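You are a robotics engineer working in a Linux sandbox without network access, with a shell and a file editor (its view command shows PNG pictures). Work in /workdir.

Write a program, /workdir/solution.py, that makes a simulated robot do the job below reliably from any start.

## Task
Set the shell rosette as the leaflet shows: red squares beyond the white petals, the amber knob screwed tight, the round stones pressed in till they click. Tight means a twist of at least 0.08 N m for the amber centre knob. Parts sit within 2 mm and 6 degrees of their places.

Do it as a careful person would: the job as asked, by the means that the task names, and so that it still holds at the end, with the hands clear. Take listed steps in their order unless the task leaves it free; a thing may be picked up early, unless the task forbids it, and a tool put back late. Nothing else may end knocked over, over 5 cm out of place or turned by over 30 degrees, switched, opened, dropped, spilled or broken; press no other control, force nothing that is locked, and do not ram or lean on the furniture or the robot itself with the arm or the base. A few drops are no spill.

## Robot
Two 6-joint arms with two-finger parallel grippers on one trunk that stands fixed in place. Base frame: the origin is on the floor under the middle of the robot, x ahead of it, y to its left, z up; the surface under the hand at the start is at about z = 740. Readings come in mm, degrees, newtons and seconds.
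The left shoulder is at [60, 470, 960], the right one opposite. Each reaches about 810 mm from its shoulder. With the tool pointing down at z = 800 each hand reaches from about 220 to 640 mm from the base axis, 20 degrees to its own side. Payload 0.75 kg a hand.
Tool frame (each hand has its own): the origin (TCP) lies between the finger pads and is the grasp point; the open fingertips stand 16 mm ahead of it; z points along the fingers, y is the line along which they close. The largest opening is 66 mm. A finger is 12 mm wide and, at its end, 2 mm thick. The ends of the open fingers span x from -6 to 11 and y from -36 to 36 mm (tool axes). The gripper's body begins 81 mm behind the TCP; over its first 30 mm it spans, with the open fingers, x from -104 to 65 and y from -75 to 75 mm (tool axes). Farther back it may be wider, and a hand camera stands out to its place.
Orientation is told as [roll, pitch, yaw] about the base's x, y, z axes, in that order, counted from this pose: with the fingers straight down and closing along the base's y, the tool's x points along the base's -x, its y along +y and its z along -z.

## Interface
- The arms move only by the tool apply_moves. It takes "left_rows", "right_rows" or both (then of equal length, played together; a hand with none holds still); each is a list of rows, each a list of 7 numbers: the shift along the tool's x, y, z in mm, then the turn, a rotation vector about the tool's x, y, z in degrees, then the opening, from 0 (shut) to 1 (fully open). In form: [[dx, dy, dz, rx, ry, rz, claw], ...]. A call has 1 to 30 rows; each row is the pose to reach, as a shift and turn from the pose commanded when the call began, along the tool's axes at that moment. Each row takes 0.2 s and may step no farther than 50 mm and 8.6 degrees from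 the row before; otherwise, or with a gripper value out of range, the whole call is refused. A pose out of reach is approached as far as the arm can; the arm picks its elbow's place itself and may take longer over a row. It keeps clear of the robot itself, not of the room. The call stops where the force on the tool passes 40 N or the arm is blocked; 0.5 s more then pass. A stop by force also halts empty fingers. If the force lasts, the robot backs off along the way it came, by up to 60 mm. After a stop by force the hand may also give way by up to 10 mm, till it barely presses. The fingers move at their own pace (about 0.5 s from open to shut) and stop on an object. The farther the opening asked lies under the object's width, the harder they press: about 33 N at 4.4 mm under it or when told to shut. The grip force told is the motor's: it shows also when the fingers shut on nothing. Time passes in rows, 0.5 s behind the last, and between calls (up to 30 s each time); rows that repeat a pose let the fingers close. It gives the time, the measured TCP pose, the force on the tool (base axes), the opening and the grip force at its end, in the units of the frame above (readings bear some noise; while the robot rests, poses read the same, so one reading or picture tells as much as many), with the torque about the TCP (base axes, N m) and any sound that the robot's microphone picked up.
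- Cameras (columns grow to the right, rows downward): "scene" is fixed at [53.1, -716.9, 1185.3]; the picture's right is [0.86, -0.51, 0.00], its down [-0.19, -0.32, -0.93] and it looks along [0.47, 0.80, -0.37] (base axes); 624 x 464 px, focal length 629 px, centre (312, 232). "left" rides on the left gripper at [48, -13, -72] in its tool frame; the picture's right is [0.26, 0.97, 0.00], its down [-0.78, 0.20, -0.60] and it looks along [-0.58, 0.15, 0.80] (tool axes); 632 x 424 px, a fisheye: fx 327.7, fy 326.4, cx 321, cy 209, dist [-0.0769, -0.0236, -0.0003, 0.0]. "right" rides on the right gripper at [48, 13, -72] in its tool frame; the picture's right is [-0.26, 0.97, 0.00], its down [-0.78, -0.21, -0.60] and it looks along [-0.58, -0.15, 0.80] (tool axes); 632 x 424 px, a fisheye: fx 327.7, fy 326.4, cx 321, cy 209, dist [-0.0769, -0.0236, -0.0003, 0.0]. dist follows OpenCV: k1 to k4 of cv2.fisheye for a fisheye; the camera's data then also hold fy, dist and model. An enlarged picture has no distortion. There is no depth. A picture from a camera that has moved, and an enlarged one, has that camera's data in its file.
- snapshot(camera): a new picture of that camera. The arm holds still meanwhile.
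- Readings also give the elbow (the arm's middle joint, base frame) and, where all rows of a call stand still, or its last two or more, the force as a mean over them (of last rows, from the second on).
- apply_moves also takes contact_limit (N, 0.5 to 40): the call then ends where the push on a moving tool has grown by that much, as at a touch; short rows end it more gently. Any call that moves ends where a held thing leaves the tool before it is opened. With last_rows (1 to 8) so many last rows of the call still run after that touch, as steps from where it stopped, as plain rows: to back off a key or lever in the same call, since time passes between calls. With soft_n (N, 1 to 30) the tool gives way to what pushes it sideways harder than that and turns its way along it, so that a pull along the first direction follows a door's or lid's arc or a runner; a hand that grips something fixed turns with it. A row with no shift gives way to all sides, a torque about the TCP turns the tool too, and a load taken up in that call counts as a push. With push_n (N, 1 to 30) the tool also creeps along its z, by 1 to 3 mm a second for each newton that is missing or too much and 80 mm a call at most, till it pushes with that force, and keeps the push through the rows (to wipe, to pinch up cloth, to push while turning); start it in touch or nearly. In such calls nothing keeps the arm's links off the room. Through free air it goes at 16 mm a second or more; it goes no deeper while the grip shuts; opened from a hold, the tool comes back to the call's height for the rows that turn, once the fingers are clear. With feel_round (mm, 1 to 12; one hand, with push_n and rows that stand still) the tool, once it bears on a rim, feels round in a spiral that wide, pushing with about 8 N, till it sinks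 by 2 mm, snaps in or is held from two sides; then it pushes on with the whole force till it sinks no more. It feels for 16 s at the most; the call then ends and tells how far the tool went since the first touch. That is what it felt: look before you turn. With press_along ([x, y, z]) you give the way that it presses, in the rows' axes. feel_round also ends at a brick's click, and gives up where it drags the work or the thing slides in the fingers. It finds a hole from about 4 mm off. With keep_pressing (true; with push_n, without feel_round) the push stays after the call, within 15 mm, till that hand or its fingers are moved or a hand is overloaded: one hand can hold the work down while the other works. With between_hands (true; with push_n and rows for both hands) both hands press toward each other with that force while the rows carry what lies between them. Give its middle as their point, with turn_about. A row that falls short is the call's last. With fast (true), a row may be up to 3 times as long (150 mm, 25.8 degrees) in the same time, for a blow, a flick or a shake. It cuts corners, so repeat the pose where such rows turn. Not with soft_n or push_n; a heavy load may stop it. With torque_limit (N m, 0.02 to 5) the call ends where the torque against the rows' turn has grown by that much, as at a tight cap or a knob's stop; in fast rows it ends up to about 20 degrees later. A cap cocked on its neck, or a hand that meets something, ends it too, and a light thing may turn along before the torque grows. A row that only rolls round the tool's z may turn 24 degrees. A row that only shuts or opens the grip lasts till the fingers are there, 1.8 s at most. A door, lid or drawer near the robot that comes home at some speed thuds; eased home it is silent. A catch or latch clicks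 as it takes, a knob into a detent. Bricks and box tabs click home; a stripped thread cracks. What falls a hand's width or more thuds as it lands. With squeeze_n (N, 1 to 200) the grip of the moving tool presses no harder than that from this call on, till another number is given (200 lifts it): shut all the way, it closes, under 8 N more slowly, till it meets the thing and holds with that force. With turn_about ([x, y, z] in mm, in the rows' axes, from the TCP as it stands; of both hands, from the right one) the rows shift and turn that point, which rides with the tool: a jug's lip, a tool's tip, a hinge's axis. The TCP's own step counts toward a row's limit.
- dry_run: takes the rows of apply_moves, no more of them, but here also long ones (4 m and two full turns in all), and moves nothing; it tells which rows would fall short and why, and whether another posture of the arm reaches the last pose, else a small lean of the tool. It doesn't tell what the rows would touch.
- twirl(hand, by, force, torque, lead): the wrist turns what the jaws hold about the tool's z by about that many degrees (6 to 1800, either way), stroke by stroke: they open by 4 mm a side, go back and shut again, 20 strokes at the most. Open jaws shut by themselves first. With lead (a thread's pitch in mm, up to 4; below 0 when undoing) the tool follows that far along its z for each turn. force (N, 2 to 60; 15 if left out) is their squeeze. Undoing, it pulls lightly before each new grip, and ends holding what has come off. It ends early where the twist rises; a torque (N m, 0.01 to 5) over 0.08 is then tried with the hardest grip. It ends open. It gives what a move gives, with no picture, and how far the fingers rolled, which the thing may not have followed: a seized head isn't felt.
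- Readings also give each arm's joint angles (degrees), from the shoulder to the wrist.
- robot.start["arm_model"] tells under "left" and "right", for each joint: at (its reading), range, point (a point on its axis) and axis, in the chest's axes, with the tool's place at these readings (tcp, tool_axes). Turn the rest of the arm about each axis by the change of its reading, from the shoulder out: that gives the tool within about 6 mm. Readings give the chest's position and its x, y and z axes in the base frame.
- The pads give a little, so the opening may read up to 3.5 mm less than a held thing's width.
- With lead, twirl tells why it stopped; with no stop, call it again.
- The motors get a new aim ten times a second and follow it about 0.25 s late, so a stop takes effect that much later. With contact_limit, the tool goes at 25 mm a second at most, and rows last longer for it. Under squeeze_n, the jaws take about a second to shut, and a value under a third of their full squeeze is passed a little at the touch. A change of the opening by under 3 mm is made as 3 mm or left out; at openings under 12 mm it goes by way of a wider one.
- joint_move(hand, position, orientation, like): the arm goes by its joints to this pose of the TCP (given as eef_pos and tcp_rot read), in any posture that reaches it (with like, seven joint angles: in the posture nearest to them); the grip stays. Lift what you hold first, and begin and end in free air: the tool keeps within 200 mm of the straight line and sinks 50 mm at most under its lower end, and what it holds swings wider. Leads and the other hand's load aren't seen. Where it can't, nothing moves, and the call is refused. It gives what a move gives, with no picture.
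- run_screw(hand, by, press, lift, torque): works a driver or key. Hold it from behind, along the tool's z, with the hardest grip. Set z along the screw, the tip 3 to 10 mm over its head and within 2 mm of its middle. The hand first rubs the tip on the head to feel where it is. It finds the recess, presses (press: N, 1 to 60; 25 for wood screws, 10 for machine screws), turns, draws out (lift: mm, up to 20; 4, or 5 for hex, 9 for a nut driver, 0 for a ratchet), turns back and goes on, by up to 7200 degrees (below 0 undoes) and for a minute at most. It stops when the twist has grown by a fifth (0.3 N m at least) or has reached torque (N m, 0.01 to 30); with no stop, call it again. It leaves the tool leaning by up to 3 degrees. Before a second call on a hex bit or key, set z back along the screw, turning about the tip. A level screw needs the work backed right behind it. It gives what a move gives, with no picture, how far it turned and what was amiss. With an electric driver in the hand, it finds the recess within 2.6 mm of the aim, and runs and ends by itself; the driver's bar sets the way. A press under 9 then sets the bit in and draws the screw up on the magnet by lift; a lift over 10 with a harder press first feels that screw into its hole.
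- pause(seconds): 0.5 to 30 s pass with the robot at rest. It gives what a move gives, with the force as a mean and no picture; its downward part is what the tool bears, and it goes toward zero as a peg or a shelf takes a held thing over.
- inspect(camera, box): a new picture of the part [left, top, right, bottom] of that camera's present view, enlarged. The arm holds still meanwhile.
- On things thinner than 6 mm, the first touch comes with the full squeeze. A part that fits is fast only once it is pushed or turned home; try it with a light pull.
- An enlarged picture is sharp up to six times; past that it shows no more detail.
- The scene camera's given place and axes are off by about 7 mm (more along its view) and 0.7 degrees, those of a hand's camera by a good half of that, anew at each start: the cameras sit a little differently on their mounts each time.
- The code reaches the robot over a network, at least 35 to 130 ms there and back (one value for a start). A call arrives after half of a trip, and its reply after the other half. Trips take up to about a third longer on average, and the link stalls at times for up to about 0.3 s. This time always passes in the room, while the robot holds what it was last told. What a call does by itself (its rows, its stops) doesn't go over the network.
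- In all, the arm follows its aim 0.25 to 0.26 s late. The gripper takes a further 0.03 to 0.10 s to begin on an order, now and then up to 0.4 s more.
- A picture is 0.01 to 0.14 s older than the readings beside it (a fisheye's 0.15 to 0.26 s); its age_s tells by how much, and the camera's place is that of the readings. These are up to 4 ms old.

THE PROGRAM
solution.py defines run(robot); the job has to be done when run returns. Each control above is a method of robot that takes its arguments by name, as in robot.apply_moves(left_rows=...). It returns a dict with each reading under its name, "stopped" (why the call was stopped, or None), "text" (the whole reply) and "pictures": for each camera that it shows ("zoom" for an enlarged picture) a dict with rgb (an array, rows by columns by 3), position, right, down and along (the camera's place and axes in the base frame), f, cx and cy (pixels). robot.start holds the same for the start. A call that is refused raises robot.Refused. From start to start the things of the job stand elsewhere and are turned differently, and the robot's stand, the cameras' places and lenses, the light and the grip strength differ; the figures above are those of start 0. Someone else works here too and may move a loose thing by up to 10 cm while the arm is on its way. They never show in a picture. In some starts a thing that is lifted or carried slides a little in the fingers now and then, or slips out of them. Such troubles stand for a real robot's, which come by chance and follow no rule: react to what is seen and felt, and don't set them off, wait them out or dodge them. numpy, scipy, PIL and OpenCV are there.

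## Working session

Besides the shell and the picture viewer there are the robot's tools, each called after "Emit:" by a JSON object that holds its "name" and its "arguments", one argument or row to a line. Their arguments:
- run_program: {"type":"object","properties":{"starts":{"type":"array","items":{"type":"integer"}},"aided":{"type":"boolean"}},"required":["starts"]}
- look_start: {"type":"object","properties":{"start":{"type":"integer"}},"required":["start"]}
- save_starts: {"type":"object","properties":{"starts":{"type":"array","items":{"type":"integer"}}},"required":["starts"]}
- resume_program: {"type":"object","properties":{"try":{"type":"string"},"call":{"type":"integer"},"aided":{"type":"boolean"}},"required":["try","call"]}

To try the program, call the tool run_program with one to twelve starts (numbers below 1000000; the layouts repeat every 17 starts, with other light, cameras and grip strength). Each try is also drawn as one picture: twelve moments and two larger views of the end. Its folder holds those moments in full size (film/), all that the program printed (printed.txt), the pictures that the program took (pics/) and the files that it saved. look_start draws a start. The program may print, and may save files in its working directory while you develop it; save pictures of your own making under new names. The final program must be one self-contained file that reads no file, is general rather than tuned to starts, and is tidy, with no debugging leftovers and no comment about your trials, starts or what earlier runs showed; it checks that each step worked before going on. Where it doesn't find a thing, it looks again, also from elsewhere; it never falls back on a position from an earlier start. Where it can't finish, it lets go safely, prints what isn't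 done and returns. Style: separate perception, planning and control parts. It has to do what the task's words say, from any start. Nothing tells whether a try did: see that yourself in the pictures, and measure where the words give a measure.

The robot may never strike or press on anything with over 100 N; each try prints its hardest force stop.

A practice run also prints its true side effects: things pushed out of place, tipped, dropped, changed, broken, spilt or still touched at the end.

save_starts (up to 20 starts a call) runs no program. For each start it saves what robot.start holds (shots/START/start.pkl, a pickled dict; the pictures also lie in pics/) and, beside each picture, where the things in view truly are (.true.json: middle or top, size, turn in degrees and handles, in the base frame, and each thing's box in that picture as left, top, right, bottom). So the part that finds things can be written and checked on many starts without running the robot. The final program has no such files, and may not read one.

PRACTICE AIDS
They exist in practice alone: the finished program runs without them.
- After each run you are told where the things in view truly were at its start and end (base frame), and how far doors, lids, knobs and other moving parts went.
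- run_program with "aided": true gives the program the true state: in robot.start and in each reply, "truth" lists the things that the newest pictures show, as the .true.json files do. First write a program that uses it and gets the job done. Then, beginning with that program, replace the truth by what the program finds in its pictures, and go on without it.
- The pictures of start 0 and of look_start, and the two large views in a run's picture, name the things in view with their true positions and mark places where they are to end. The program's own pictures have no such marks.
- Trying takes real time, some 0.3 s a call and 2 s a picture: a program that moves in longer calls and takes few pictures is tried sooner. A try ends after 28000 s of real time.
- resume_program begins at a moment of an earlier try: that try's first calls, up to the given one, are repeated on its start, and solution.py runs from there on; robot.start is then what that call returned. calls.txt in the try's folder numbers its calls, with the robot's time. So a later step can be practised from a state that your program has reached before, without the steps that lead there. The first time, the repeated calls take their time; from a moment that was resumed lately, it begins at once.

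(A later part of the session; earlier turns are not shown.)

Emit:
{"name": "run_program", "arguments": {
  "starts": [1],
  "aided": true
}}

```text
start 1: the program ran to its end; ended at 4 s after 13 calls; force stops 0; side effects: none; picture: runs/002_start1/film.png
truly, at the start (base frame, mm): round plaque middle [530.0, -23.0, 764.0], turned -90.0 degrees; white shell petal middle [515.0, 232.0, 757.0], turned 5.0 degrees; red square stone middle [505.0, -245.0, 757.0], turned 140.0 degrees; pink shell petal middle [455.0, 139.0, 757.0], turned -115.0 degrees; blue square stone middle [468.0, -226.0, 757.0], turned 100.0 degrees; white shell petal middle [440.0, 232.0, 757.0], turned 10.0 degrees; red square stone middle [435.0, -360.0, 747.0], turned 162.0 degrees; pink shell petal middle [621.0, 124.0, 757.0], turned -30.0 degrees; blue square stone middle [584.0, -181.0, 757.0], turned 90.0 degrees; white shell petal middle [594.0, 205.0, 757.0], turned -29.0 degrees; red square stone middle [614.0, -296.0, 757.0], turned 45.0 degrees; pink shell petal middle [515.0, 157.0, 757.0], turned 175.0 degrees; blue square stone middle [510.0, -203.0, 757.0], turned -91.0 degrees; teal round stone middle [393.0, 104.0, 757.0], turned 167.0 degrees; teal round stone middle [300.0, 66.0, 747.0], turned -107.0 degrees; teal round stone middle [314.0, 23.0, 750.0], turned 87.0 degrees
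truly, at the end (base frame, mm): round plaque middle [530.0, -23.0, 764.0], turned -90.0 degrees; white shell petal middle [515.0, 232.0, 757.0], turned 5.0 degrees; red square stone middle [505.0, -245.0, 757.0], turned 140.0 degrees; pink shell petal middle [455.0, 139.0, 757.0], turned -115.0 degrees; blue square stone middle [468.0, -226.0, 757.0], turned 100.0 degrees; white shell petal middle [440.0, 232.0, 757.0], turned 10.0 degrees; red square stone middle [435.0, -360.0, 747.0], turned 162.0 degrees; pink shell petal middle [621.0, 124.0, 757.0], turned -30.0 degrees; blue square stone middle [584.0, -181.0, 757.0], turned 90.0 degrees; white shell petal middle [594.0, 205.0, 757.0], turned -29.0 degrees; red square stone middle [614.0, -296.0, 757.0], turned 45.0 degrees; pink shell petal middle [515.0, 157.0, 757.0], turned 175.0 degrees; blue square stone middle [510.0, -203.0, 757.0], turned -91.0 degrees; teal round stone middle [393.0, 104.0, 757.0], turned 167.0 degrees; teal round stone middle [300.0, 66.0, 747.0], turned -107.0 degrees; teal round stone middle [314.0, 23.0, 750.0], turned 87.0 degrees
ort': 'row 1 (row 1: the arm is stretched; short by 221.0 mm and 0.0 degrees; no clear posture reaches the last pose from here)', 'truth': [{'name': 'round plaque', 'centre': [530.0, -23.0, 764.0], 'size': [210.0, 209.0, 29.0], 'yaw': -90.0, 'tilt': 0, 'foot_top_z': [750.0, 779.0]}, {'name': 'white shell petal', 'centre': [515.0, 232.0, 757.0], 'size': [40.0, 22.0, 15.0], 'yaw': 5.0, 'tilt': 0, 'foot_top_z': [750.0, 765.0]}, {'name': 'red square stone', 'centre': [505.0, -245.0, 757.0], 'size': [18.0, 18.0, 15.0], 'yaw': 140.0, 'tilt': 0, 'foot_top_z': [750.0, 765.0]}, {'name': 'pink shell petal', 'centre': [455.0, 139.0, 757.0], 'size': [40.0, 22.0, 15.0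], 'yaw': -115.0, 'tilt': 0, 'foot_top_z': [750.0, 765.0]}, {'name': 'blue square stone', 'centre': [468.0, -226.0, 757.0], 'size': [18.0, 18.0, 15.0], 'yaw': 100.0, 'tilt': 0, 'foot_top_z': [750.0, 765.0]}, {'name': 'white shell petal', 'centre': [440.0, 232.0, 757.0], 'size': [40.0, 22.0, 15.0], 'yaw': 10.0, 'tilt': 0, 'foot_top_z': [750.0, 765.0]}, {'name': 'red square stone', 'centre': [435.0, -360.0, 747.0], 'size': [18.0, 18.0, 15.0], 'yaw': 162.0, 'tilt': 0, 'foot_top_z': [740.0, 755.0]}, {'name': 'pink shell petal', 'centre': [621.0, 124.0, 757.0], 'size': [40.0, 22.0, 15.0], 'yaw': -30.0, 'tilt': 0, 'foot_top_z': [750.0, 765.0]}, {'name': 'blue square stone', 'centre': [584.0, -181.0, 757.0], 'size': [18.0, 18.0, 15.0], 'yaw': 90.0, 'tilt': 0, 'foot_top_z': [750.0, 765.0]}, {'name': 'white shell petal', 'centre': [594.0, 205.0, 757.0], 'size': [40.0, 22.0, 15.0], 'yaw': -29.0, 'tilt': 0, 'foot_top_z': [750.0, 765.0]}, {'name': 'red square stone', 'centre': [614.0, -296.0, 757.0], 'size': [18.0, 18.0, 15.0], 'yaw': 45.0, 'tilt': 0, 'foot_top_z': [750.0, 765.0]}, {'name': 'pink shell petal', 'centre': [515.0, 157.0, 757.0], 'size': [40.0, 22.0, 15.0], 'yaw': 175.0, 'tilt': 0, 'foot_top_z': [750.0, 765.0]}, {'name': 'blue square stone', 'centre': [510.0, -203.0, 757.0], 'size': [18.0, 18.0, 15.0], 'yaw': -91.0, 'tilt': 0, 'foot_top_z': [750.0, 765.0]}, {'name': 'teal round stone', 'centre': [393.0, 104.0, 757.0], 'size': [21.0, 21.0, 15.0], 'yaw': 167.0, 'tilt': 0, 'foot_top_z': [750.0, 765.0]}, {'name': 'teal round stone', 'centre': [300.0, 66.0, 747.0], 'size': [21.0, 21.0, 15.0], 'yaw': -107.0, 'tilt': 180, 'foot_top_z': [740.0, 755.0]}, {'name': 'teal round stone', 'centre': [314.0, 23.0, 750.0], 'size': [21.0, 21.0, 15.0], 'yaw': 87.0, 'tilt': 90, 'foot_top_z':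 [737.0, 763.0]}], 'pictures': {}}
```

```bash
cd /workdir; ls -R runs/002_start1 | head -80; cut -c1-900 runs/002_start1/printed.txt; cat runs/002_start1/calls.txt
```

```text
runs/002_start1:
calls.txt
film
film.png
pics
printed.txt
solution.py

runs/002_start1/film:
00_0s.png
01_0s.png
02_0s.png
03_0s.png
04_0s.png
05_0s.png
06_4s.png
07_4s.png
08_4s.png
09_4s.png
10_4s.png
11_4s.png

runs/002_start1/pics:
000_left.json
000_left.png
000_right.json
000_right.png
000_scene.json
000_scene.png
001_zoom.json
001_zoom.png
002_zoom.json
002_zoom.png
003_zoom.json
003_zoom.png
004_zoom.json
004_zoom.png
005_zoom.json
005_zoom.png
006_zoom.json
006_zoom.png
007_zoom.json
007_zoom.png
011_left.json
011_left.png
012_zoom.json
012_zoom.png
['stopped', 'text', 'time', 'left_eef_pos', 'left_tcp_rot', 'left_ft_force', 'left_moment', 'left_finger_gap', 'left_grasp_force', 'left_joint angles', 'left_elbow', 'right_eef_pos', 'right_tcp_rot', 'right_ft_force', 'right_moment', 'right_finger_gap', 'right_grasp_force', 'right_joint angles', 'right_elbow', 'chest position', 'chest axes', 'truth', 'pictures', 'arm_model']
16 <class 'list'>
[{'name': 'round plaque', 'centre': [530.0, -23.0, 764.0], 'size': [210.0, 209.0, 29.0], 'yaw': -90.0, 'tilt': 0, 'foot_top_z': [750.0, 779.0]}, {'name': 'white shell petal', 'centre': [515.0, 232.0, 757.0], 'size': [40.0, 22.0, 15.0], 'yaw': 5.0, 'tilt': 0, 'foot_top_z': [750.0, 765.0]}, {'name': 'red square stone', 'centre': [505.0, -245.0, 757.0], 'size': [18.0, 18.0, 15.0], 'yaw': 140.0, 'tilt': 0, 'foot_top_z': [750.0, 765.0]}, {'name': 'pink shell petal', 'centre': [455.0, 139.0, 757.0], 'size': [40.0, 22.0, 15.0], 'yaw': -115.0, 'tilt': 0, 'foot_top_z': [750.0, 765.0]}, {'name': 'blue square stone', 'centre': [468.0, -226.0, 757.0], 'size': [18.0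, 18.0, 15.0], 'yaw': 100.0, 'tilt': 0, 'foot_top_z': [750.0, 765.0]}, {'name': 'white shell petal', 'centre': [440.0, 232.0, 757.0], 'size': [40.0, 22.0, 15.0], 'yaw': 10.0, 'tilt': 0, 'foot_top_z': [750.0, 765.0]}, {'name': 'red square s
0.4410665035247803 1.93 times; it has an f, cx and cy of its own {'zoom': {'position': array([ 226.1, -797.7, 1113.2]), 'right': array([ 0.9443, -0.3292,  0.    ]), 'down': array([-0.1059, -0.3037, -0.9469]), 'along': array([ 0.3117,  0.8941, -0.3217]), 'f': 1072.2, 'cx': 20.8, 'cy': 274.5, 'age_s': 0.02, 'rgb': (464, 624, 3)}}
[('round plaque', [530.0, -23.0, 764.0]), ('white shell petal', [515.0, 232.0, 757.0]), ('red square stone', [505.0, -245.0, 757.0]), ('pink shell petal', [455.0, 139.0, 757.0]), ('blue square stone', [468.0, -226.0, 757.0]), ('white shell petal', [440.0, 232.0, 757.0]), ('red square stone', [435.0, -360.0, 747.0]), ('pink shell petal', [621.0, 124.0, 757.0]), ('blue square stone', [584.0, -181.0, 757.0]), ('white shell petal', [594.0, 205.0, 757.0]), ('red square stone', [614.0, -296.0, 757.0]), ('pink shell petal', [515.0, 157.0, 757.0]), ('blue square stone', [510.0, -203.0, 757.0]), ('teal round stone', [393.0, 104.0, 757.0]), ('teal round stone', [300.0, 66.0, 747.0]), ('teal round stone', [314.0, 23.0, 750.0])]
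0.8414120674133301 4.64 times; it has an f, cx and cy of its own {'zoom': {'position': array([ 226.1, -797.7, 1113.2]), 'right': array([ 0.9443, -0.3292,  0.    ]), 'down': array([-0.1059, -0.3037, -0.9469]), 'along': array([ 0.3117,  0.8941, -0.3217]), 'f': 2573.3, 'cx': -537.1, 'cy': 566.1, 'age_s': 0.023, 'rgb': (464, 624, 3)}}
[('round plaque', [530.0, -23.0, 764.0]), ('white shell petal', [515.0, 232.0, 757.0]), ('red square stone', [505.0, -245.0, 757.0]), ('pink shell petal', [455.0, 139.0, 757.0]), ('blue square stone', [468.0, -226.0, 757.0]), ('white shell petal', [440.0, 232.0, 757.0]), ('red square stone', [435.0, -360.0, 747.0]), ('pink shell petal', [621.0, 124.0, 757.0]), ('blue square stone', [584.0, -181.0, 757.0]), ('white shell petal', [594.0, 205.0, 757.0]), ('red square stone', [614.0, -296.0, 757.0]), ('pink shell petal', [515.0, 157.0, 757.0]), ('blue square stone', [510.0, -203.0, 757.0]), ('teal round stone', [393.0, 104.0, 757.0]), ('teal round stone', [300.0, 66.0, 747.0]), ('teal round stone', [314.0, 23.0, 750.0])]
1.1562740802764893 4.64 times; it has an f, cx and cy of its own {'zoom': {'position': array([ 226.1, -797.7, 1113.2]), 'right': array([ 0.9443, -0.3292,  0.    ]), 'down': array([-0.1059, -0.3037, -0.9469]), 'along': array([ 0.3117,  0.8941, -0.3217]), 'f': 2573.3, 'cx': -305.1, 'cy': 334.1, 'age_s': 0.026, 'rgb': (464, 624, 3)}}
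[('round plaque', [530.0, -23.0, 764.0]), ('white shell petal', [515.0, 232.0, 757.0]), ('red square stone', [505.0, -245.0, 757.0]), ('pink shell petal', [455.0, 139.0, 757.0]), ('blue square stone', [468.0, -226.0, 757.0]), ('white shell petal', [440.0, 232.0, 757.0]), ('red square stone', [435.0, -360.0, 747.0]), ('pink shell petal', [621.0, 124.0, 757.0]), ('blue square stone', [584.0, -181.0, 757.0]), ('white shell petal', [594.0, 205.0, 757.0]), ('red square stone', [614.0, -296.0, 757.0]), ('pink shell petal', [515.0, 157.0, 757.0]), ('blue square stone', [510.0, -203.0, 757.0]), ('teal round stone', [393.0, 104.0, 757.0]), ('teal round stone', [300.0, 66.0, 747.0]), ('teal round stone', [314.0, 23.0, 750.0])]
1.4513189792633057 4.22 times; it has an f, cx and cy of its own {'zoom': {'position': array([ 226.1, -797.7, 1113.2]), 'right': array([ 0.9443, -0.3292,  0.    ]), 'down': array([-0.1059, -0.3037, -0.9469]), 'along': array([ 0.3117,  0.8941, -0.3217]), 'f': 2339.4, 'cx': -628.7, 'cy': 92.8, 'age_s': 0.019, 'rgb': (464, 624, 3)}}
[('round plaque', [530.0, -23.0, 764.0]), ('white shell petal', [515.0, 232.0, 757.0]), ('red square stone', [505.0, -245.0, 757.0]), ('pink shell petal', [455.0, 139.0, 757.0]), ('blue square stone', [468.0, -226.0, 757.0]), ('white shell petal', [440.0, 232.0, 757.0]), ('red square stone', [435.0, -360.0, 747.0]), ('pink shell petal', [621.0, 124.0, 757.0]), ('blue square stone', [584.0, -181.0, 757.0]), ('white shell petal', [594.0, 205.0, 757.0]), ('red square stone', [614.0, -296.0, 757.0]), ('pink shell petal', [515.0, 157.0, 757.0]), ('blue square stone', [510.0, -203.0, 757.0]), ('teal round stone', [393.0, 104.0, 757.0]), ('teal round stone', [300.0, 66.0, 747.0]), ('teal round stone', [314.0, 23.0, 750.0])]
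1.7576353549957275 4.64 times; it has an f, cx and cy of its own {'zoom': {'position': array([ 226.1, -797.7, 1113.2]), 'right': array([ 0.9443, -0.3292,  0.    ]), 'down': array([-0.1059, -0.3037, -0.9469]), 'along': array([ 0.3117,  0.8941, -0.3217]), 'f': 2573.3, 'cx': -467.5, 'cy': 194.9, 'age_s': 0.032, 'rgb': (464, 624, 3)}}
[('round plaque', [530.0, -23.0, 764.0]), ('white shell petal', [515.0, 232.0, 757.0]), ('red square stone', [505.0, -245.0, 757.0]), ('pink shell petal', [455.0, 139.0, 757.0]), ('blue square stone', [468.0, -226.0, 757.0]), ('white shell petal', [440.0, 232.0, 757.0]), ('red square stone', [435.0, -360.0, 747.0]), ('pink shell petal', [621.0, 124.0, 757.0]), ('blue square stone', [584.0, -181.0, 757.0]), ('white shell petal', [594.0, 205.0, 757.0]), ('red square stone', [614.0, -296.0, 757.0]), ('pink shell petal', [515.0, 157.0, 757.0]), ('blue square stone', [510.0, -203.0, 757.0]), ('teal round stone', [393.0, 104.0, 757.0]), ('teal round stone', [300.0, 66.0, 747.0]), ('teal round stone', [314.0, 23.0, 750.0])]
2.0818142890930176 4.16 times; it has an f, cx and cy of its own {'zoom': {'position': array([ 226.1, -797.7, 1113.2]), 'right': array([ 0.9443, -0.3292,  0.    ]), 'down': array([-0.1059, -0.3037, -0.9469]), 'along': array([ 0.3117,  0.8941, -0.3217]), 'f': 2307.1, 'cx': 257.9, 'cy': 32.3, 'age_s': 0.026, 'rgb': (464, 624, 3)}}
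[('round plaque', [530.0, -23.0, 764.0]), ('white shell petal', [515.0, 232.0, 757.0]), ('red square stone', [505.0, -245.0, 757.0]), ('pink shell petal', [455.0, 139.0, 757.0]), ('blue square stone', [468.0, -226.0, 757.0]), ('white shell petal', [440.0, 232.0, 757.0]), ('red square stone', [435.0, -360.0, 747.0]), ('pink shell petal', [621.0, 124.0, 757.0]), ('blue square stone', [584.0, -181.0, 757.0]), ('white shell petal', [594.0, 205.0, 757.0]), ('red square stone', [614.0, -296.0, 757.0]), ('pink shell petal', [515.0, 157.0, 757.0]), ('blue square stone', [510.0, -203.0, 757.0]), ('teal round stone', [393.0, 104.0, 757.0]), ('teal round stone', [300.0, 66.0, 747.0]), ('teal round stone', [314.0, 23.0, 750.0])]
2.4229867458343506 6.63 times; it has an f, cx and cy of its own {'zoom': {'position': array([ 226.1, -797.7, 1113.2]), 'right': array([ 0.9443, -0.3292,  0.    ]), 'down': array([-0.1059, -0.3037, -0.9469]), 'along': array([ 0.3117,  0.8941, -0.3217]), 'f': 3676.1, 'cx': 955.0, 'cy': -583.3, 'age_s': 0.029, 'rgb': (464, 624, 3)}}
[('round plaque', [530.0, -23.0, 764.0]), ('white shell petal', [515.0, 232.0, 757.0]), ('red square stone', [505.0, -245.0, 757.0]), ('pink shell petal', [455.0, 139.0, 757.0]), ('blue square stone', [468.0, -226.0, 757.0]), ('white shell petal', [440.0, 232.0, 757.0]), ('red square stone', [435.0, -360.0, 747.0]), ('pink shell petal', [621.0, 124.0, 757.0]), ('blue square stone', [584.0, -181.0, 757.0]), ('white shell petal', [594.0, 205.0, 757.0]), ('red square stone', [614.0, -296.0, 757.0]), ('pink shell petal', [515.0, 157.0, 757.0]), ('blue square stone', [510.0, -203.0, 757.0]), ('teal round stone', [393.0, 104.0, 757.0]), ('teal round stone', [300.0, 66.0, 747.0]), ('teal round stone', [314.0, 23.0, 750.0])]
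2.6880695819854736 time: 1.2
left_eef_pos: [352.3, 32.9, 965.4]
left_tcp_rot: [0.7, 0.5, -0.1]
left_ft_force: [-5.3, 7.6, -3.2]
left_mean force: [-5.29, 8.0, -3.49]
left_moment: [-0.2, -0.18, -0.04]
left_finger_gap: 66.0
left_grasp_force: 0.0
left_joint angles: [56.2, 37.2, 0.0, 52.3, 0.1, 91.3, 56.1]
left_elbow: [187.0, 279.9, 1163.0]
right_eef_pos: [444.7, -349.6, 1013.3]
right_tcp_rot: [-0.4, 0.5, 0.0]
right_ft_force: [-2.9, -1.4, -0.4]
right_mean force: [-2.25, -1.15, -0.99]
right_moment: [0.1, -0.03, -0.01]
right_finger_gap: 66.0
right_grasp_force: 0.1
right_joint angles: [17.5, 9.3, 0.0, 87.1, -0.2, 84.3, 17.4]
right_elbow: [162.0, -438.0, 1246.1]
left joints allow a turn about the tool's z of: [230.0, -110.0]
chest position: [0.1, -0.1, 960.0]
chest axes: [[1.0, 0.0, 0.0], [0.0, 1.0, 0.0], [0.0, 0.0, 1.0]] dict_keys(['stopped', 'text', 'time', 'left_eef_pos', 'left_tcp_rot', 'left_ft_force', 'left_mean force', 'left_moment', 'left_finger_gap', 'left_grasp_force', 'left_joint angles', 'left_elbow', 'right_eef_pos', 'right_tcp_rot', 'right_ft_force', 'right_mean force', 'right_moment', 'right_finger_gap', 'right_grasp_force', 'right_joint angles', 'right_elbow', "left joints allow a turn about the tool's z of", 'chest position', 'chest axes', 'truth', 'pictures']) []
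3.0859375 time: 2.4
left_eef_pos: [401.5, 6.6, 946.3]
left_tcp_rot: [0.1, 0.1, -0.1]
left_ft_force: [-5.5, 6.8, -0.8]
left_moment: [-0.07, 0.0, -0.01]
left_finger_gap: 66.0
left_grasp_force: 0.0
left_joint angles: [53.6, 58.8, 0.0, 15.3, 0.1, 106.0, 53.4]
left_elbow: [231.0, 238.9, 1064.0]
left hand out of reach, approached as far as the arm can: row 3 (row 3: the arm is stretched; short by 11.0 mm and 0.0 degrees)
right_eef_pos: [444.7, -349.5, 1013.3]
right_tcp_rot: [-0.4, 0.5, 0.1]
right_ft_force: [-3.8, -0.8, -0.3]
right_moment: [0.04, -0.02, 0.0]
right_finger_gap: 66.0
right_grasp_force: 0.0
right_joint angles: [17.5, 9.3, 0.0, 87.1, -0.2, 84.3, 17.4]
right_elbow: [162.0, -438.0, 1246.1]
left joints allow a turn about the tool's z of: [220.0, -120.0]
chest position: [0.1, -0.1, 960.0]
chest axes: [[1.0, 0.0, 0.0], [0.0, 1.0, 0.0], [0.0, 0.0, 1.0]] dict_keys(['stopped', 'text', 'time', 'left_eef_pos', 'left_tcp_rot', 'left_ft_force', 'left_moment', 'left_finger_gap', 'left_grasp_force', 'left_joint angles', 'left_elbow', 'left hand out of reach, approached as far as the arm can', 'right_eef_pos', 'right_tcp_rot', 'right_ft_force', 'right_moment', 'right_finger_gap', 'right_grasp_force', 'right_joint angles', 'right_elbow', "left joints allow a turn about the tool's z of", 'chest position', 'chest axes', 'truth', 'pictures']) []
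3.4080235958099365 time: 3.5
left_eef_pos: [401.5, 6.9, 943.8]
left_tcp_rot: [0.3, 0.3, -0.1]
left_ft_force: [1.5, -3.1, 2.2]
left_mean force: [0.78, -1.67, 2.36]
left_moment: [0.22, 0.21, 0.03]
left_finger_gap: 66.0
left_grasp_force: 0.1
left_joint angles: [53.6, 59.0, 0.0, 15.5, 0.0, 105.9, 53.4]
left_elbow: [231.0, 238.2, 1063.2]
right_eef_pos: [444.7, -349.4, 1013.3]
right_tcp_rot: [-0.4, 0.5, 0.1]
right_ft_force: [-2.9, -1.0, -0.1]
right_mean force: [-2.31, -1.06, -0.72]
right_moment: [0.09, 0.0, 0.02]
right_finger_gap: 66.0
right_grasp_force: 0.1
right_joint angles: [17.5, 9.3, 0.0, 87.1, -0.2, 84.3, 17.4]
right_elbow: [162.0, -438.0, 1246.1]
chest position: [0.1, -0.1, 960.0]
chest axes: [[1.0, 0.0, 0.0], [0.0, 1.0, 0.0], [0.0, 0.0, 1.0]] dict_keys(['stopped', 'text', 'time', 'left_eef_pos', 'left_tcp_rot', 'left_ft_force', 'left_mean force', 'left_moment', 'left_finger_gap', 'left_grasp_force', 'left_joint angles', 'left_elbow', 'right_eef_pos', 'right_tcp_rot', 'right_ft_force', 'right_mean force', 'right_moment', 'right_finger_gap', 'right_grasp_force', 'right_joint angles', 'right_elbow', 'chest position', 'chest axes', 'truth', 'pictures']) []
4.118270635604858 taken dict_keys(['stopped', 'text', 'taken', 'truth', 'pictures']) ['left']
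4.763280153274536 1.35 times; it has an f, cx and cy of its own {'zoom': {'position': array([ 354.7,   -6.1, 1016.5]), 'right': array([-0.2535,  0.9673,  0.0072]), 'down': array([0.7784, 0.1995, 0.5952]), 'along': array([ 0.5743,  0.1566, -0.8035]), 'f': 442.3, 'cx': 318.7, 'cy': 521.4, 'age_s': 0.228, 'rgb': (632, 632, 3)}}
[{'name': 'round plaque', 'centre': [530.0, -23.0, 764.0], 'size': [210.0, 209.0, 29.0], 'yaw': -90.0, 'tilt': 0, 'foot_top_z': [750.0, 779.0]}, {'name': 'white shell petal', 'centre': [515.0, 232.0, 757.0], 'size': [40.0, 22.0, 15.0], 'yaw': 5.0, 'tilt': 0, 'foot_top_z': [750.0, 765.0]}, {'name': 'red square stone', 'centre': [505.0, -245.0, 757.0], 'size': [18.0, 18.0, 15.0], 'yaw': 140.0, 'tilt': 0, 'foot_top_z': [750.0, 765.0]}, {'name': 'pink shell petal', 'centre': [455.0, 139.0, 757.0], 'size': [40.0, 22.0, 15.0], 'yaw': -115.0, 'tilt': 0, 'foot_top_z': [750.0, 765.0]}, {'name': 'blue square stone', 'centre': [468.0, -226.0, 757.0], 'size': [18.0, 18.0, 15.0], 'yaw': 100.0, 'tilt': 0, 'foot_top_z': [750.0, 765.0]}, {'name': 'white shell petal', 'centre': [440.0, 232.0, 757.0], 'size': [40.0, 22.0, 15.0], 'yaw': 10.0, 'tilt': 0, 'foot_top_z': [750.0, 765.0]}, {'name': 'red square s
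4.8594889640808105 {'stopped': None, 'text': 'left hand would fall short: row 1 (row 1: the arm is stretched; short by 221.0 mm and 0.0 degrees; no clear posture reaches the last pose from here)', 'left hand would fall short': 'row 1 (row 1: the arm is stretched; short by 221.0 mm and 0.0 degrees; no clear posture reaches the last pose from here)', 'truth': [{'name': 'round plaque', 'centre': [530.0, -23.0, 764.0], 'size': [210.0, 209.0, 29.0], 'yaw': -90.0, 'tilt': 0, 'foot_top_z': [750.0, 779.0]}, {'name': 'white shell petal', 'centre': [515.0, 232.0, 757.0], 'size': [40.0, 22.0, 15.0], 'yaw': 5.0, 'tilt': 0, 'foot_top_z': [750.0, 765.0]}, {'name': 'red square stone', 'centre': [505.0, -245.0, 757.0], 'size': [18.0, 18.0, 15.0], 'yaw': 140.0, 'tilt': 0, 'foot_top_z': [750.0, 765.0]}, {'name': 'pink shell petal', 'centre': [455.0, 139.0, 757.0], 'size': [40.0, 22.0, 15.0], 'yaw': -115.0
1 0.1 s inspect
2 0.1 s inspect
3 0.2 s inspect
4 0.3 s inspect
5 0.3 s inspect
6 0.4 s inspect
7 0.5 s inspect
8 1.2 s apply_moves
9 2.4 s apply_moves
10 3.5 s pause
11 3.5 s snapshot
12 3.6 s inspect
13 3.6 s dry_run
```

View /workdir/runs/002_start1/film.png

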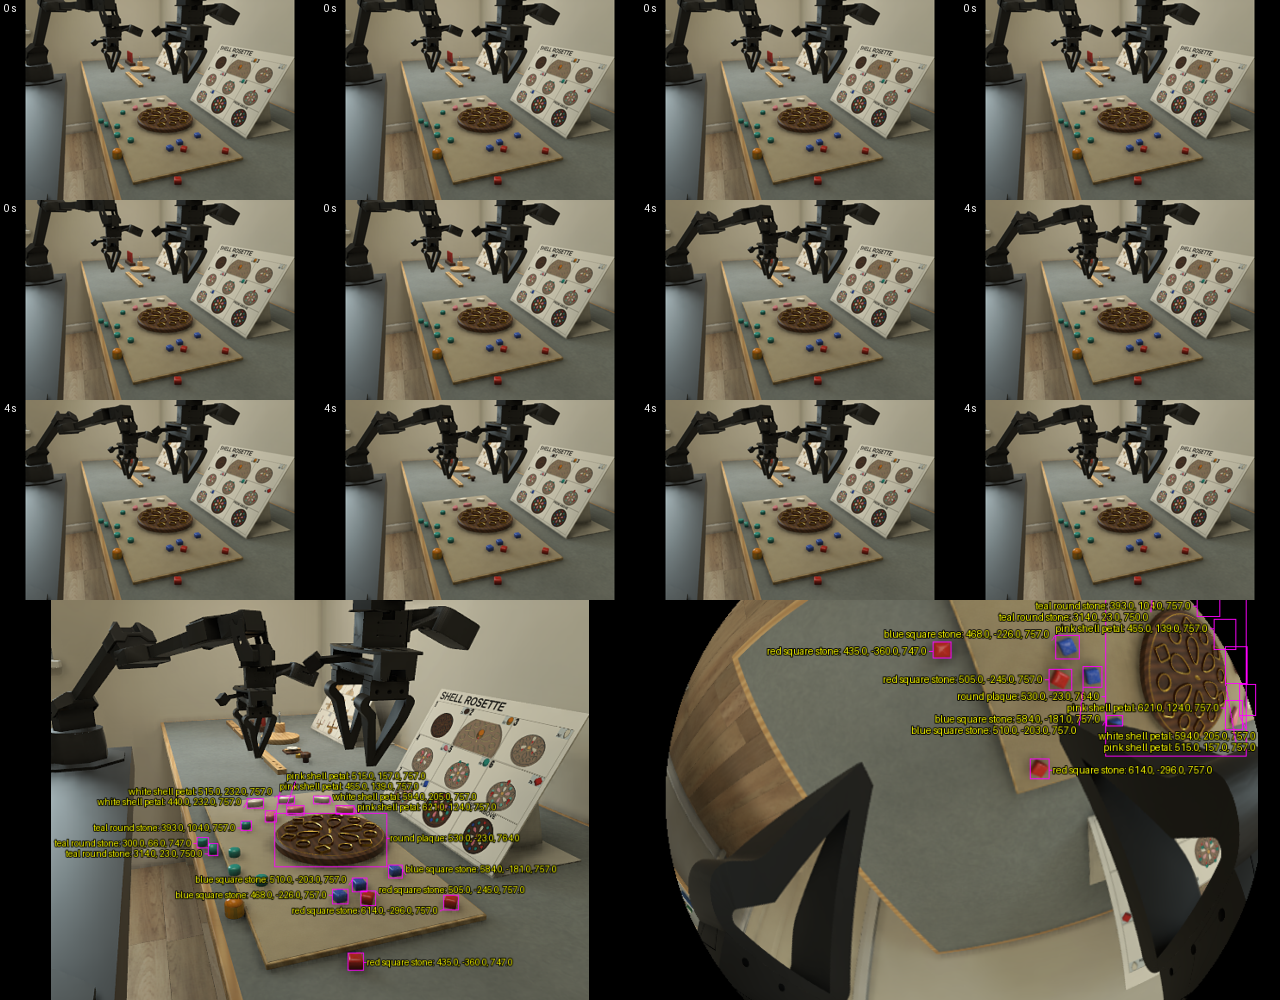

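```bash
cd /workdir; python3 -c "
import cv2, numpy as np
p='runs/002_start1/pics/'
ims=[cv2.imread(p+f'00{i}_zoom.png') for i in (2,3,4,5,6,7)]
cv2.imwrite('tmp/a.png',np.vstack([np.hstack(ims[:3]),np.hstack(ims[3:])]))
a=cv2.imread(p+'011_left.png'); b=cv2.imread(p+'012_zoom.png')
c=np.zeros((632,1264,3),np.uint8); c[:424,:632]=a; c[:,632:]=b
cv2.imwrite('tmp/b.png',c)
"; cat runs/002_start1/pics/011_left.json
```

```text
{"position": [354.7, -6.1, 1016.6], "right": [-0.2535, 0.9673, 0.0072], "down": [0.7784, 0.1995, 0.5952], "along": [0.5743, 0.1565, -0.8035], "f": 327.7, "cx": 321.0, "cy": 209.0, "fy": 326.4, "dist": [-0.0769, -0.0236, -0.0003, 0.0], "model": "fisheye", "age_s": 0.259}
```

View /workdir/tmp/a.png

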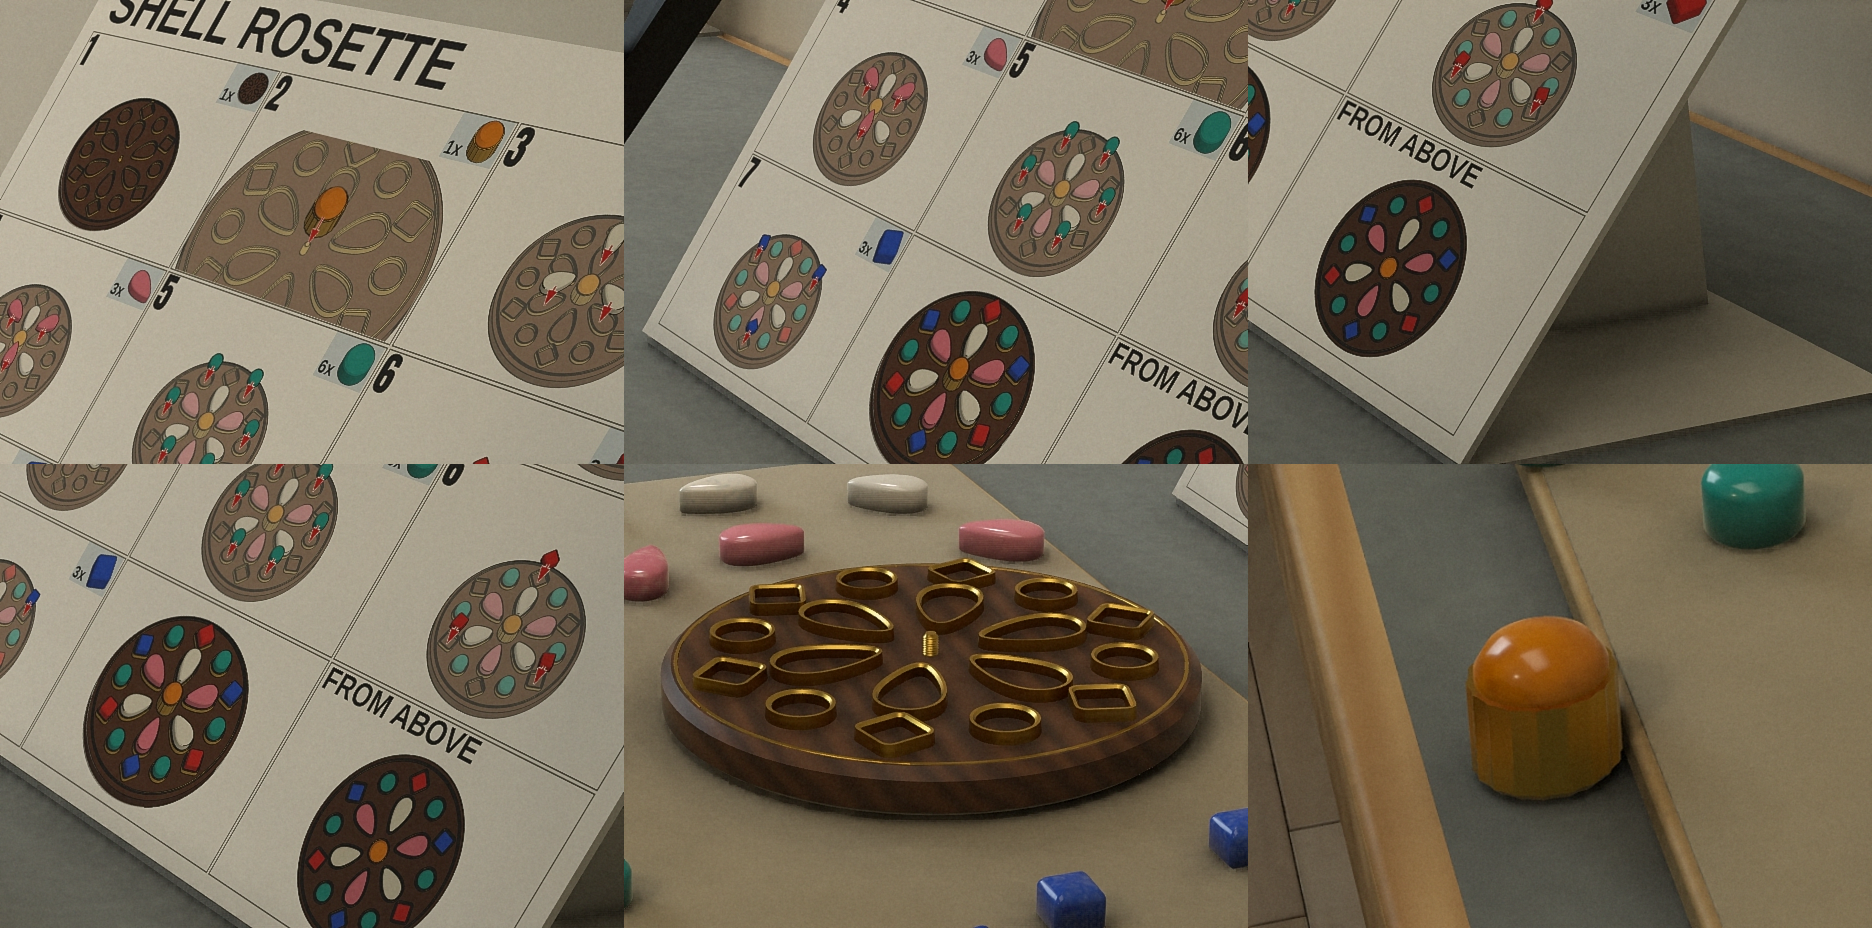

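View /workdir/tmp/b.png

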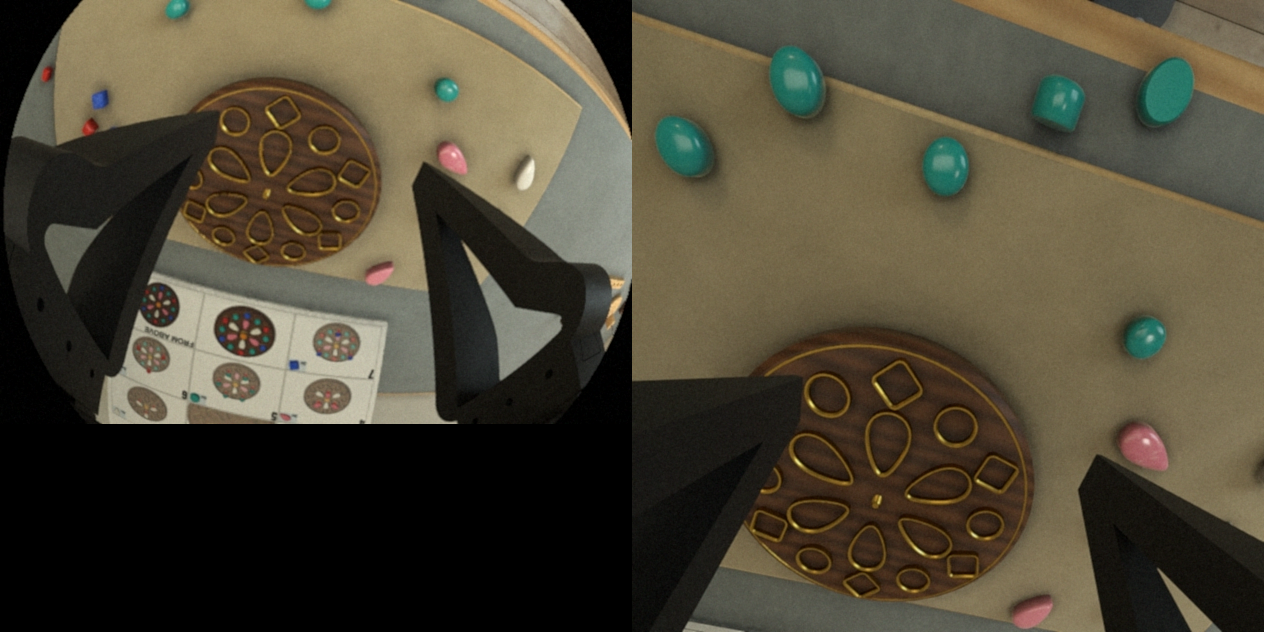

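```bash
cd /workdir; python3 -c "
import json, numpy as np
for s in range(17):
    t=json.load(open(f'shots/{s}/pics/000_scene.true.json'))['things']
    p=np.array(t[0]['centre'][:2])
    print(s,p,t[0]['size'],t[0]['yaw'],'L %.0f R %.0f'%(np.hypot(*(p-[60,470])),np.hypot(*(p-[60,-470]))), 'odd:',[(x['name'].split()[0],x['centre'],x['tilt']) for x in t[1:] if x['tilt']!=0 or x['centre'][2]!=757])
    print('    ',' '.join('%s(%d,%d)'%(x['name'][0],*(np.array(x['centre'][:2])-p)) for x in sorted(t[1:],key=lambda x:x['name'])))
"
mkdir -p dev
cat > dev/base.py <<'EOF'
import numpy as np, time, pickle, os
from scipy.spatial.transform import Rotation as Rot
R0=np.diag([-1.,1.,-1.])
def rot_of(rpy): return Rot.from_euler('xyz',rpy,degrees=True).as_matrix()@R0
def down(yaw=0,tilt=0): return Rot.from_euler('z',yaw,degrees=True).as_matrix()@R0@Rot.from_euler('y',tilt,degrees=True).as_matrix()
class Dev:
    def __init__(s,robot):
        s.r=robot; s.st=dict(robot.start); s.log=[('start',{},robot.start)]; s.claw={'left':1,'right':1}
    def call(s,name,**kw):
        r=getattr(s.r,name)(**kw); s.log.append((name,kw,r))
        if 'left_eef_pos' in r: s.st=r
        return r
    def pose(s,h): return np.array(s.st[h+'_eef_pos']),rot_of(s.st[h+'_tcp_rot'])
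    def rel(s,h,dp,dr=(0,0,0),claw=None,step=30,hold=2,**kw):
        p,R=s.pose(h)
        if claw is not None: s.claw[h]=claw
        d=R.T@np.array(dp,float); w=R.T@np.array(dr,float)
        n=int(max(1,np.ceil(np.linalg.norm(d)/step),np.ceil(np.linalg.norm(w)/8)))
        rows=[[*(d*i/n),*(w*i/n),s.claw[h]] for i in range(1,n+1)]
        rows+= [rows[-1]]*hold
        return s.call('apply_moves',**{h+'_rows':[[float(x) for x in r] for r in rows]},**kw)
    def go(s,h,p,R,it=1,**kw):
        for _ in range(it):
            p0,Rc=s.pose(h)
            r=s.rel(h,np.array(p)-p0,Rot.from_matrix(R@Rc.T).as_rotvec(degrees=True),**kw)
        return r
    def show(s,h,tag=''):
        r=s.st; print(tag,r['time'],r[h+'_eef_pos'],r[h+'_tcp_rot'],'F',r[h+'_ft_force'],'gap',r[h+'_finger_gap'],r[h+'_grasp_force'],r['stopped'],[ (k,v) for k,v in r.items() if 'sound' in k or 'reach' in k or 'heard' in k])
    def save(s,n='log.pkl'): pickle.dump(s.log,open(n,'wb'))
EOF
cat > solution.py <<'EOF'
import sys,os
sys.path.insert(0,'/workdir/dev')
from base import *
def run(robot):
    print(os.getcwd())
    d=Dev(robot); h='left'
    d.go(h,[440,127,900],down(0)); d.show(h)
    d.go(h,[440,127,900],down(0)); d.show(h)
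    d.call('pause',seconds=1); d.show(h)
    d.call('snapshot',camera=h)
    d.call('inspect',camera=h,box=[110,0,530,420])
    for c in (0.66,0.33,0):
        d.rel(h,[0,0,0],claw=c,hold=5); d.show(h)
        d.call('inspect',camera=h,box=[110,0,530,420])
    d.rel(h,[0,0,0],claw=1,hold=5)
    d.go(h,[460,127,830],down(0),it=2); d.show(h)
    for ax in range(3):
        for sg in (1,-1):
            for i in range(8):
                v=np.zeros(3); v[ax]=sg*1.0
                d.rel(h,v); d.show(h,f'ax{ax} {sg}')
    for yaw,tilt,p in ((0,0,[480,127,830]),(-45,0,[480,127,830]),(-90,0,[480,127,830]),(45,0,[480,127,830]),(90,0,[480,127,830]),(-40,20,[480,127,830]),(-40,-20,[480,127,830]),(-40,-35,[500,100,850]),(-40,-35,[480,127,920])):
        d.go(h,p,down(yaw,tilt),it=2); d.show(h,f'{yaw} {tilt}')
        d.call('snapshot',camera=h)
        d.call('inspect',camera=h,box=[110,0,530,420])
        d.call('snapshot',camera='scene')
    d.save()
EOF
```

```text
0 [480.  35.] [210.0, 209.0, 29.0] -91.0 L 605 R 657 odd: [('red', [516.0, -313.0, 747.0], 0)]
     b(-90,-132) b(73,-169) b(-18,-151) p(-105,148) p(71,155) p(-45,176) r(19,-238) r(-97,-301) r(36,-348) t(-156,202) t(-159,115) t(-191,73) w(-33,269) w(-122,243) w(101,214)
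1 [530. -23.] [210.0, 209.0, 29.0] -90.0 L 681 R 649 odd: [('red', [435.0, -360.0, 747.0], 0), ('teal', [300.0, 66.0, 747.0], 180), ('teal', [314.0, 23.0, 750.0], 90)]
     b(-62,-203) b(54,-158) b(-20,-180) p(-75,162) p(91,147) p(-15,180) r(-25,-222) r(-95,-337) r(84,-273) t(-137,127) t(-230,89) t(-216,46) w(-15,255) w(-90,255) w(64,228)
2 [556.  -1.] [210.0, 209.0, 29.0] -96.0 L 684 R 683 odd: [('teal', [312.0, 152.0, 750.0], 90)]
     b(-97,-203) b(12,-178) b(-51,-182) p(-113,193) p(54,244) p(-41,208) r(-26,-223) r(-150,-275) r(31,-274) t(-170,185) t(-244,153) t(-169,136) w(-42,262) w(-146,272) w(53,327)
3 [556.  55.] [210.0, 209.0, 29.0] 179.0 L 647 R 722 odd: [('white', [564.0, 370.0, 756.0], 31)]
     b(-152,-151) b(44,-155) b(-105,-168) p(-139,217) p(35,222) p(-32,207) r(-72,-259) r(-137,-301) r(-25,-300) t(-201,113) t(-224,60) t(-168,40) w(-79,303) w(-117,257) w(8,315)
4 [483.  20.] [210.0, 209.0, 29.0] -17.0 L 618 R 647 odd: []
     b(-115,-184) b(6,-179) b(-56,-173) p(-80,198) p(92,228) p(-12,176) r(-62,-262) r(-135,-222) r(76,-278) t(-153,225) t(-179,150) t(-168,93) w(-15,322) w(-77,273) w(72,297)
5 [480. 127.] [210.0, 209.0, 29.0] -90.0 L 542 R 730 odd: [('white', [613.0, 355.0, 747.0], 0), ('teal', [265.0, 299.0, 747.0], 0), ('teal', [267.0, 217.0, 747.0], 0), ('teal', [269.0, 171.0, 752.0], 39)]
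     b(-40,-201) b(76,-192) b(-20,-153) p(-121,192) p(72,208) p(-15,180) r(39,-272) r(-81,-297) r(75,-302) t(-215,172) t(-213,90) t(-211,44) w(-25,249) w(-120,263) w(133,228)
6 [480. 127.] [210.0, 209.0, 29.0] -90.0 L 542 R 730 odd: [('red', [439.0, -197.0, 747.0], 0), ('teal', [263.0, 166.0, 750.0], 90)]
     b(-90,-180) b(33,-202) b(-13,-201) p(-90,180) p(96,184) p(-15,180) r(14,-249) r(-41,-324) r(41,-296) t(-144,169) t(-198,129) t(-217,39) w(-15,255) w(-94,286) w(106,237)
7 [537.  50.] [210.0, 209.0, 29.0] -87.0 L 636 R 706 odd: [('teal', [320.0, 112.0, 747.0], 0)]
     b(-111,-207) b(81,-222) b(27,-221) p(-116,133) p(96,161) p(-25,140) r(-49,-253) r(-84,-314) r(80,-303) t(-168,90) t(-217,62) t(-163,46) w(-49,242) w(-108,275) w(81,297)
8 [526.  67.] [210.0, 209.0, 29.0] -85.0 L 616 R 711 odd: [('pink', [641.0, 250.0, 751.0], 37), ('white', [542.0, 409.0, 747.0], 180)]
     b(-107,-223) b(84,-153) b(-3,-181) p(-106,171) p(115,183) p(-35,200) r(41,-265) r(-48,-237) r(84,-267) t(-195,173) t(-204,125) t(-164,41) w(-44,300) w(-163,229) w(16,342)
9 [487.  22.] [210.0, 209.0, 29.0] -89.0 L 619 R 651 odd: [('white', [414.0, 357.0, 747.0], 180), ('teal', [277.0, 35.0, 752.0], 37)]
     b(-122,-136) b(80,-146) b(17,-159) p(-92,178) p(58,180) p(-19,161) r(20,-206) r(-100,-189) r(84,-282) t(-200,150) t(-167,76) t(-210,13) w(-73,335) w(-130,238) w(91,247)
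10 [480.  77.] [210.0, 209.0, 29.0] -90.0 L 575 R 690 odd: [('teal', [266.0, 192.0, 747.0], 0)]
     b(-122,-174) b(92,-139) b(-42,-138) p(-86,159) p(78,216) p(-15,180) r(-4,-307) r(-66,-269) r(103,-236) t(-154,203) t(-214,115) t(-194,46) w(-25,250) w(-91,294) w(51,292)
11 [491.  80.] [210.0, 209.0, 29.0] -6.0 L 581 R 699 odd: [('white', [424.0, 439.0, 755.0], 26)]
     b(-109,-138) b(31,-141) b(-80,-183) p(-110,196) p(22,218) p(-30,192) r(-53,-248) r(-124,-252) r(65,-213) t(-170,214) t(-207,160) t(-173,100) w(-67,359) w(-109,270) w(-8,330)
12 [580. -23.] [210.0, 209.0, 29.0] -90.0 L 717 R 686 odd: [('teal', [367.0, 189.0, 747.0], 0)]
     b(-90,-180) b(80,-168) b(7,-195) p(-105,182) p(44,193) p(-24,232) r(-51,-226) r(-90,-245) r(98,-252) t(-213,212) t(-190,129) t(-168,75) w(-70,309) w(-104,248) w(52,307)
13 [480.  27.] [210.0, 209.0, 29.0] -90.0 L 610 R 651 odd: [('white', [436.0, 352.0, 753.0], 18), ('white', [615.0, 318.0, 753.0], 19)]
     b(-73,-166) b(101,-180) b(51,-144) p(-68,155) p(99,159) p(-15,180) r(-20,-245) r(-56,-261) r(88,-251) t(-175,179) t(-190,130) t(-195,70) w(-15,255) w(-44,325) w(135,291)
14 [530.  77.] [210.0, 209.0, 29.0] -90.0 L 613 R 721 odd: [('pink', [659.0, 247.0, 754.0], 25), ('red', [628.0, -255.0, 749.0], 90)]
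     b(-127,-158) b(93,-170) b(31,-223) p(-90,180) p(129,170) p(-15,180) r(-20,-245) r(-70,-275) r(98,-332) t(-178,195) t(-179,129) t(-184,71) w(-14,279) w(-90,255) w(73,232)
15 [500. -41.] [210.0, 209.0, 29.0] -92.0 L 674 R 615 odd: [('white', [450.0, 293.0, 747.0], 0)]
     b(-92,-159) b(32,-184) b(-3,-186) p(-124,159) p(64,196) p(-58,155) r(-6,-225) r(-96,-209) r(28,-286) t(-187,176) t(-201,125) t(-174,33) w(-50,334) w(-142,278) w(42,284)
16 [531.  -8.] [210.0, 209.0, 29.0] -90.0 L 671 R 660 odd: [('red', [562.0, -346.0, 747.0], 0)]
     b(-57,-213) b(56,-160) b(-29,-171) p(-89,180) p(101,154) p(-14,180) r(31,-338) r(-118,-267) r(56,-271) t(-159,171) t(-140,122) t(-145,66) w(-14,255) w(-93,282) w(52,199)
```

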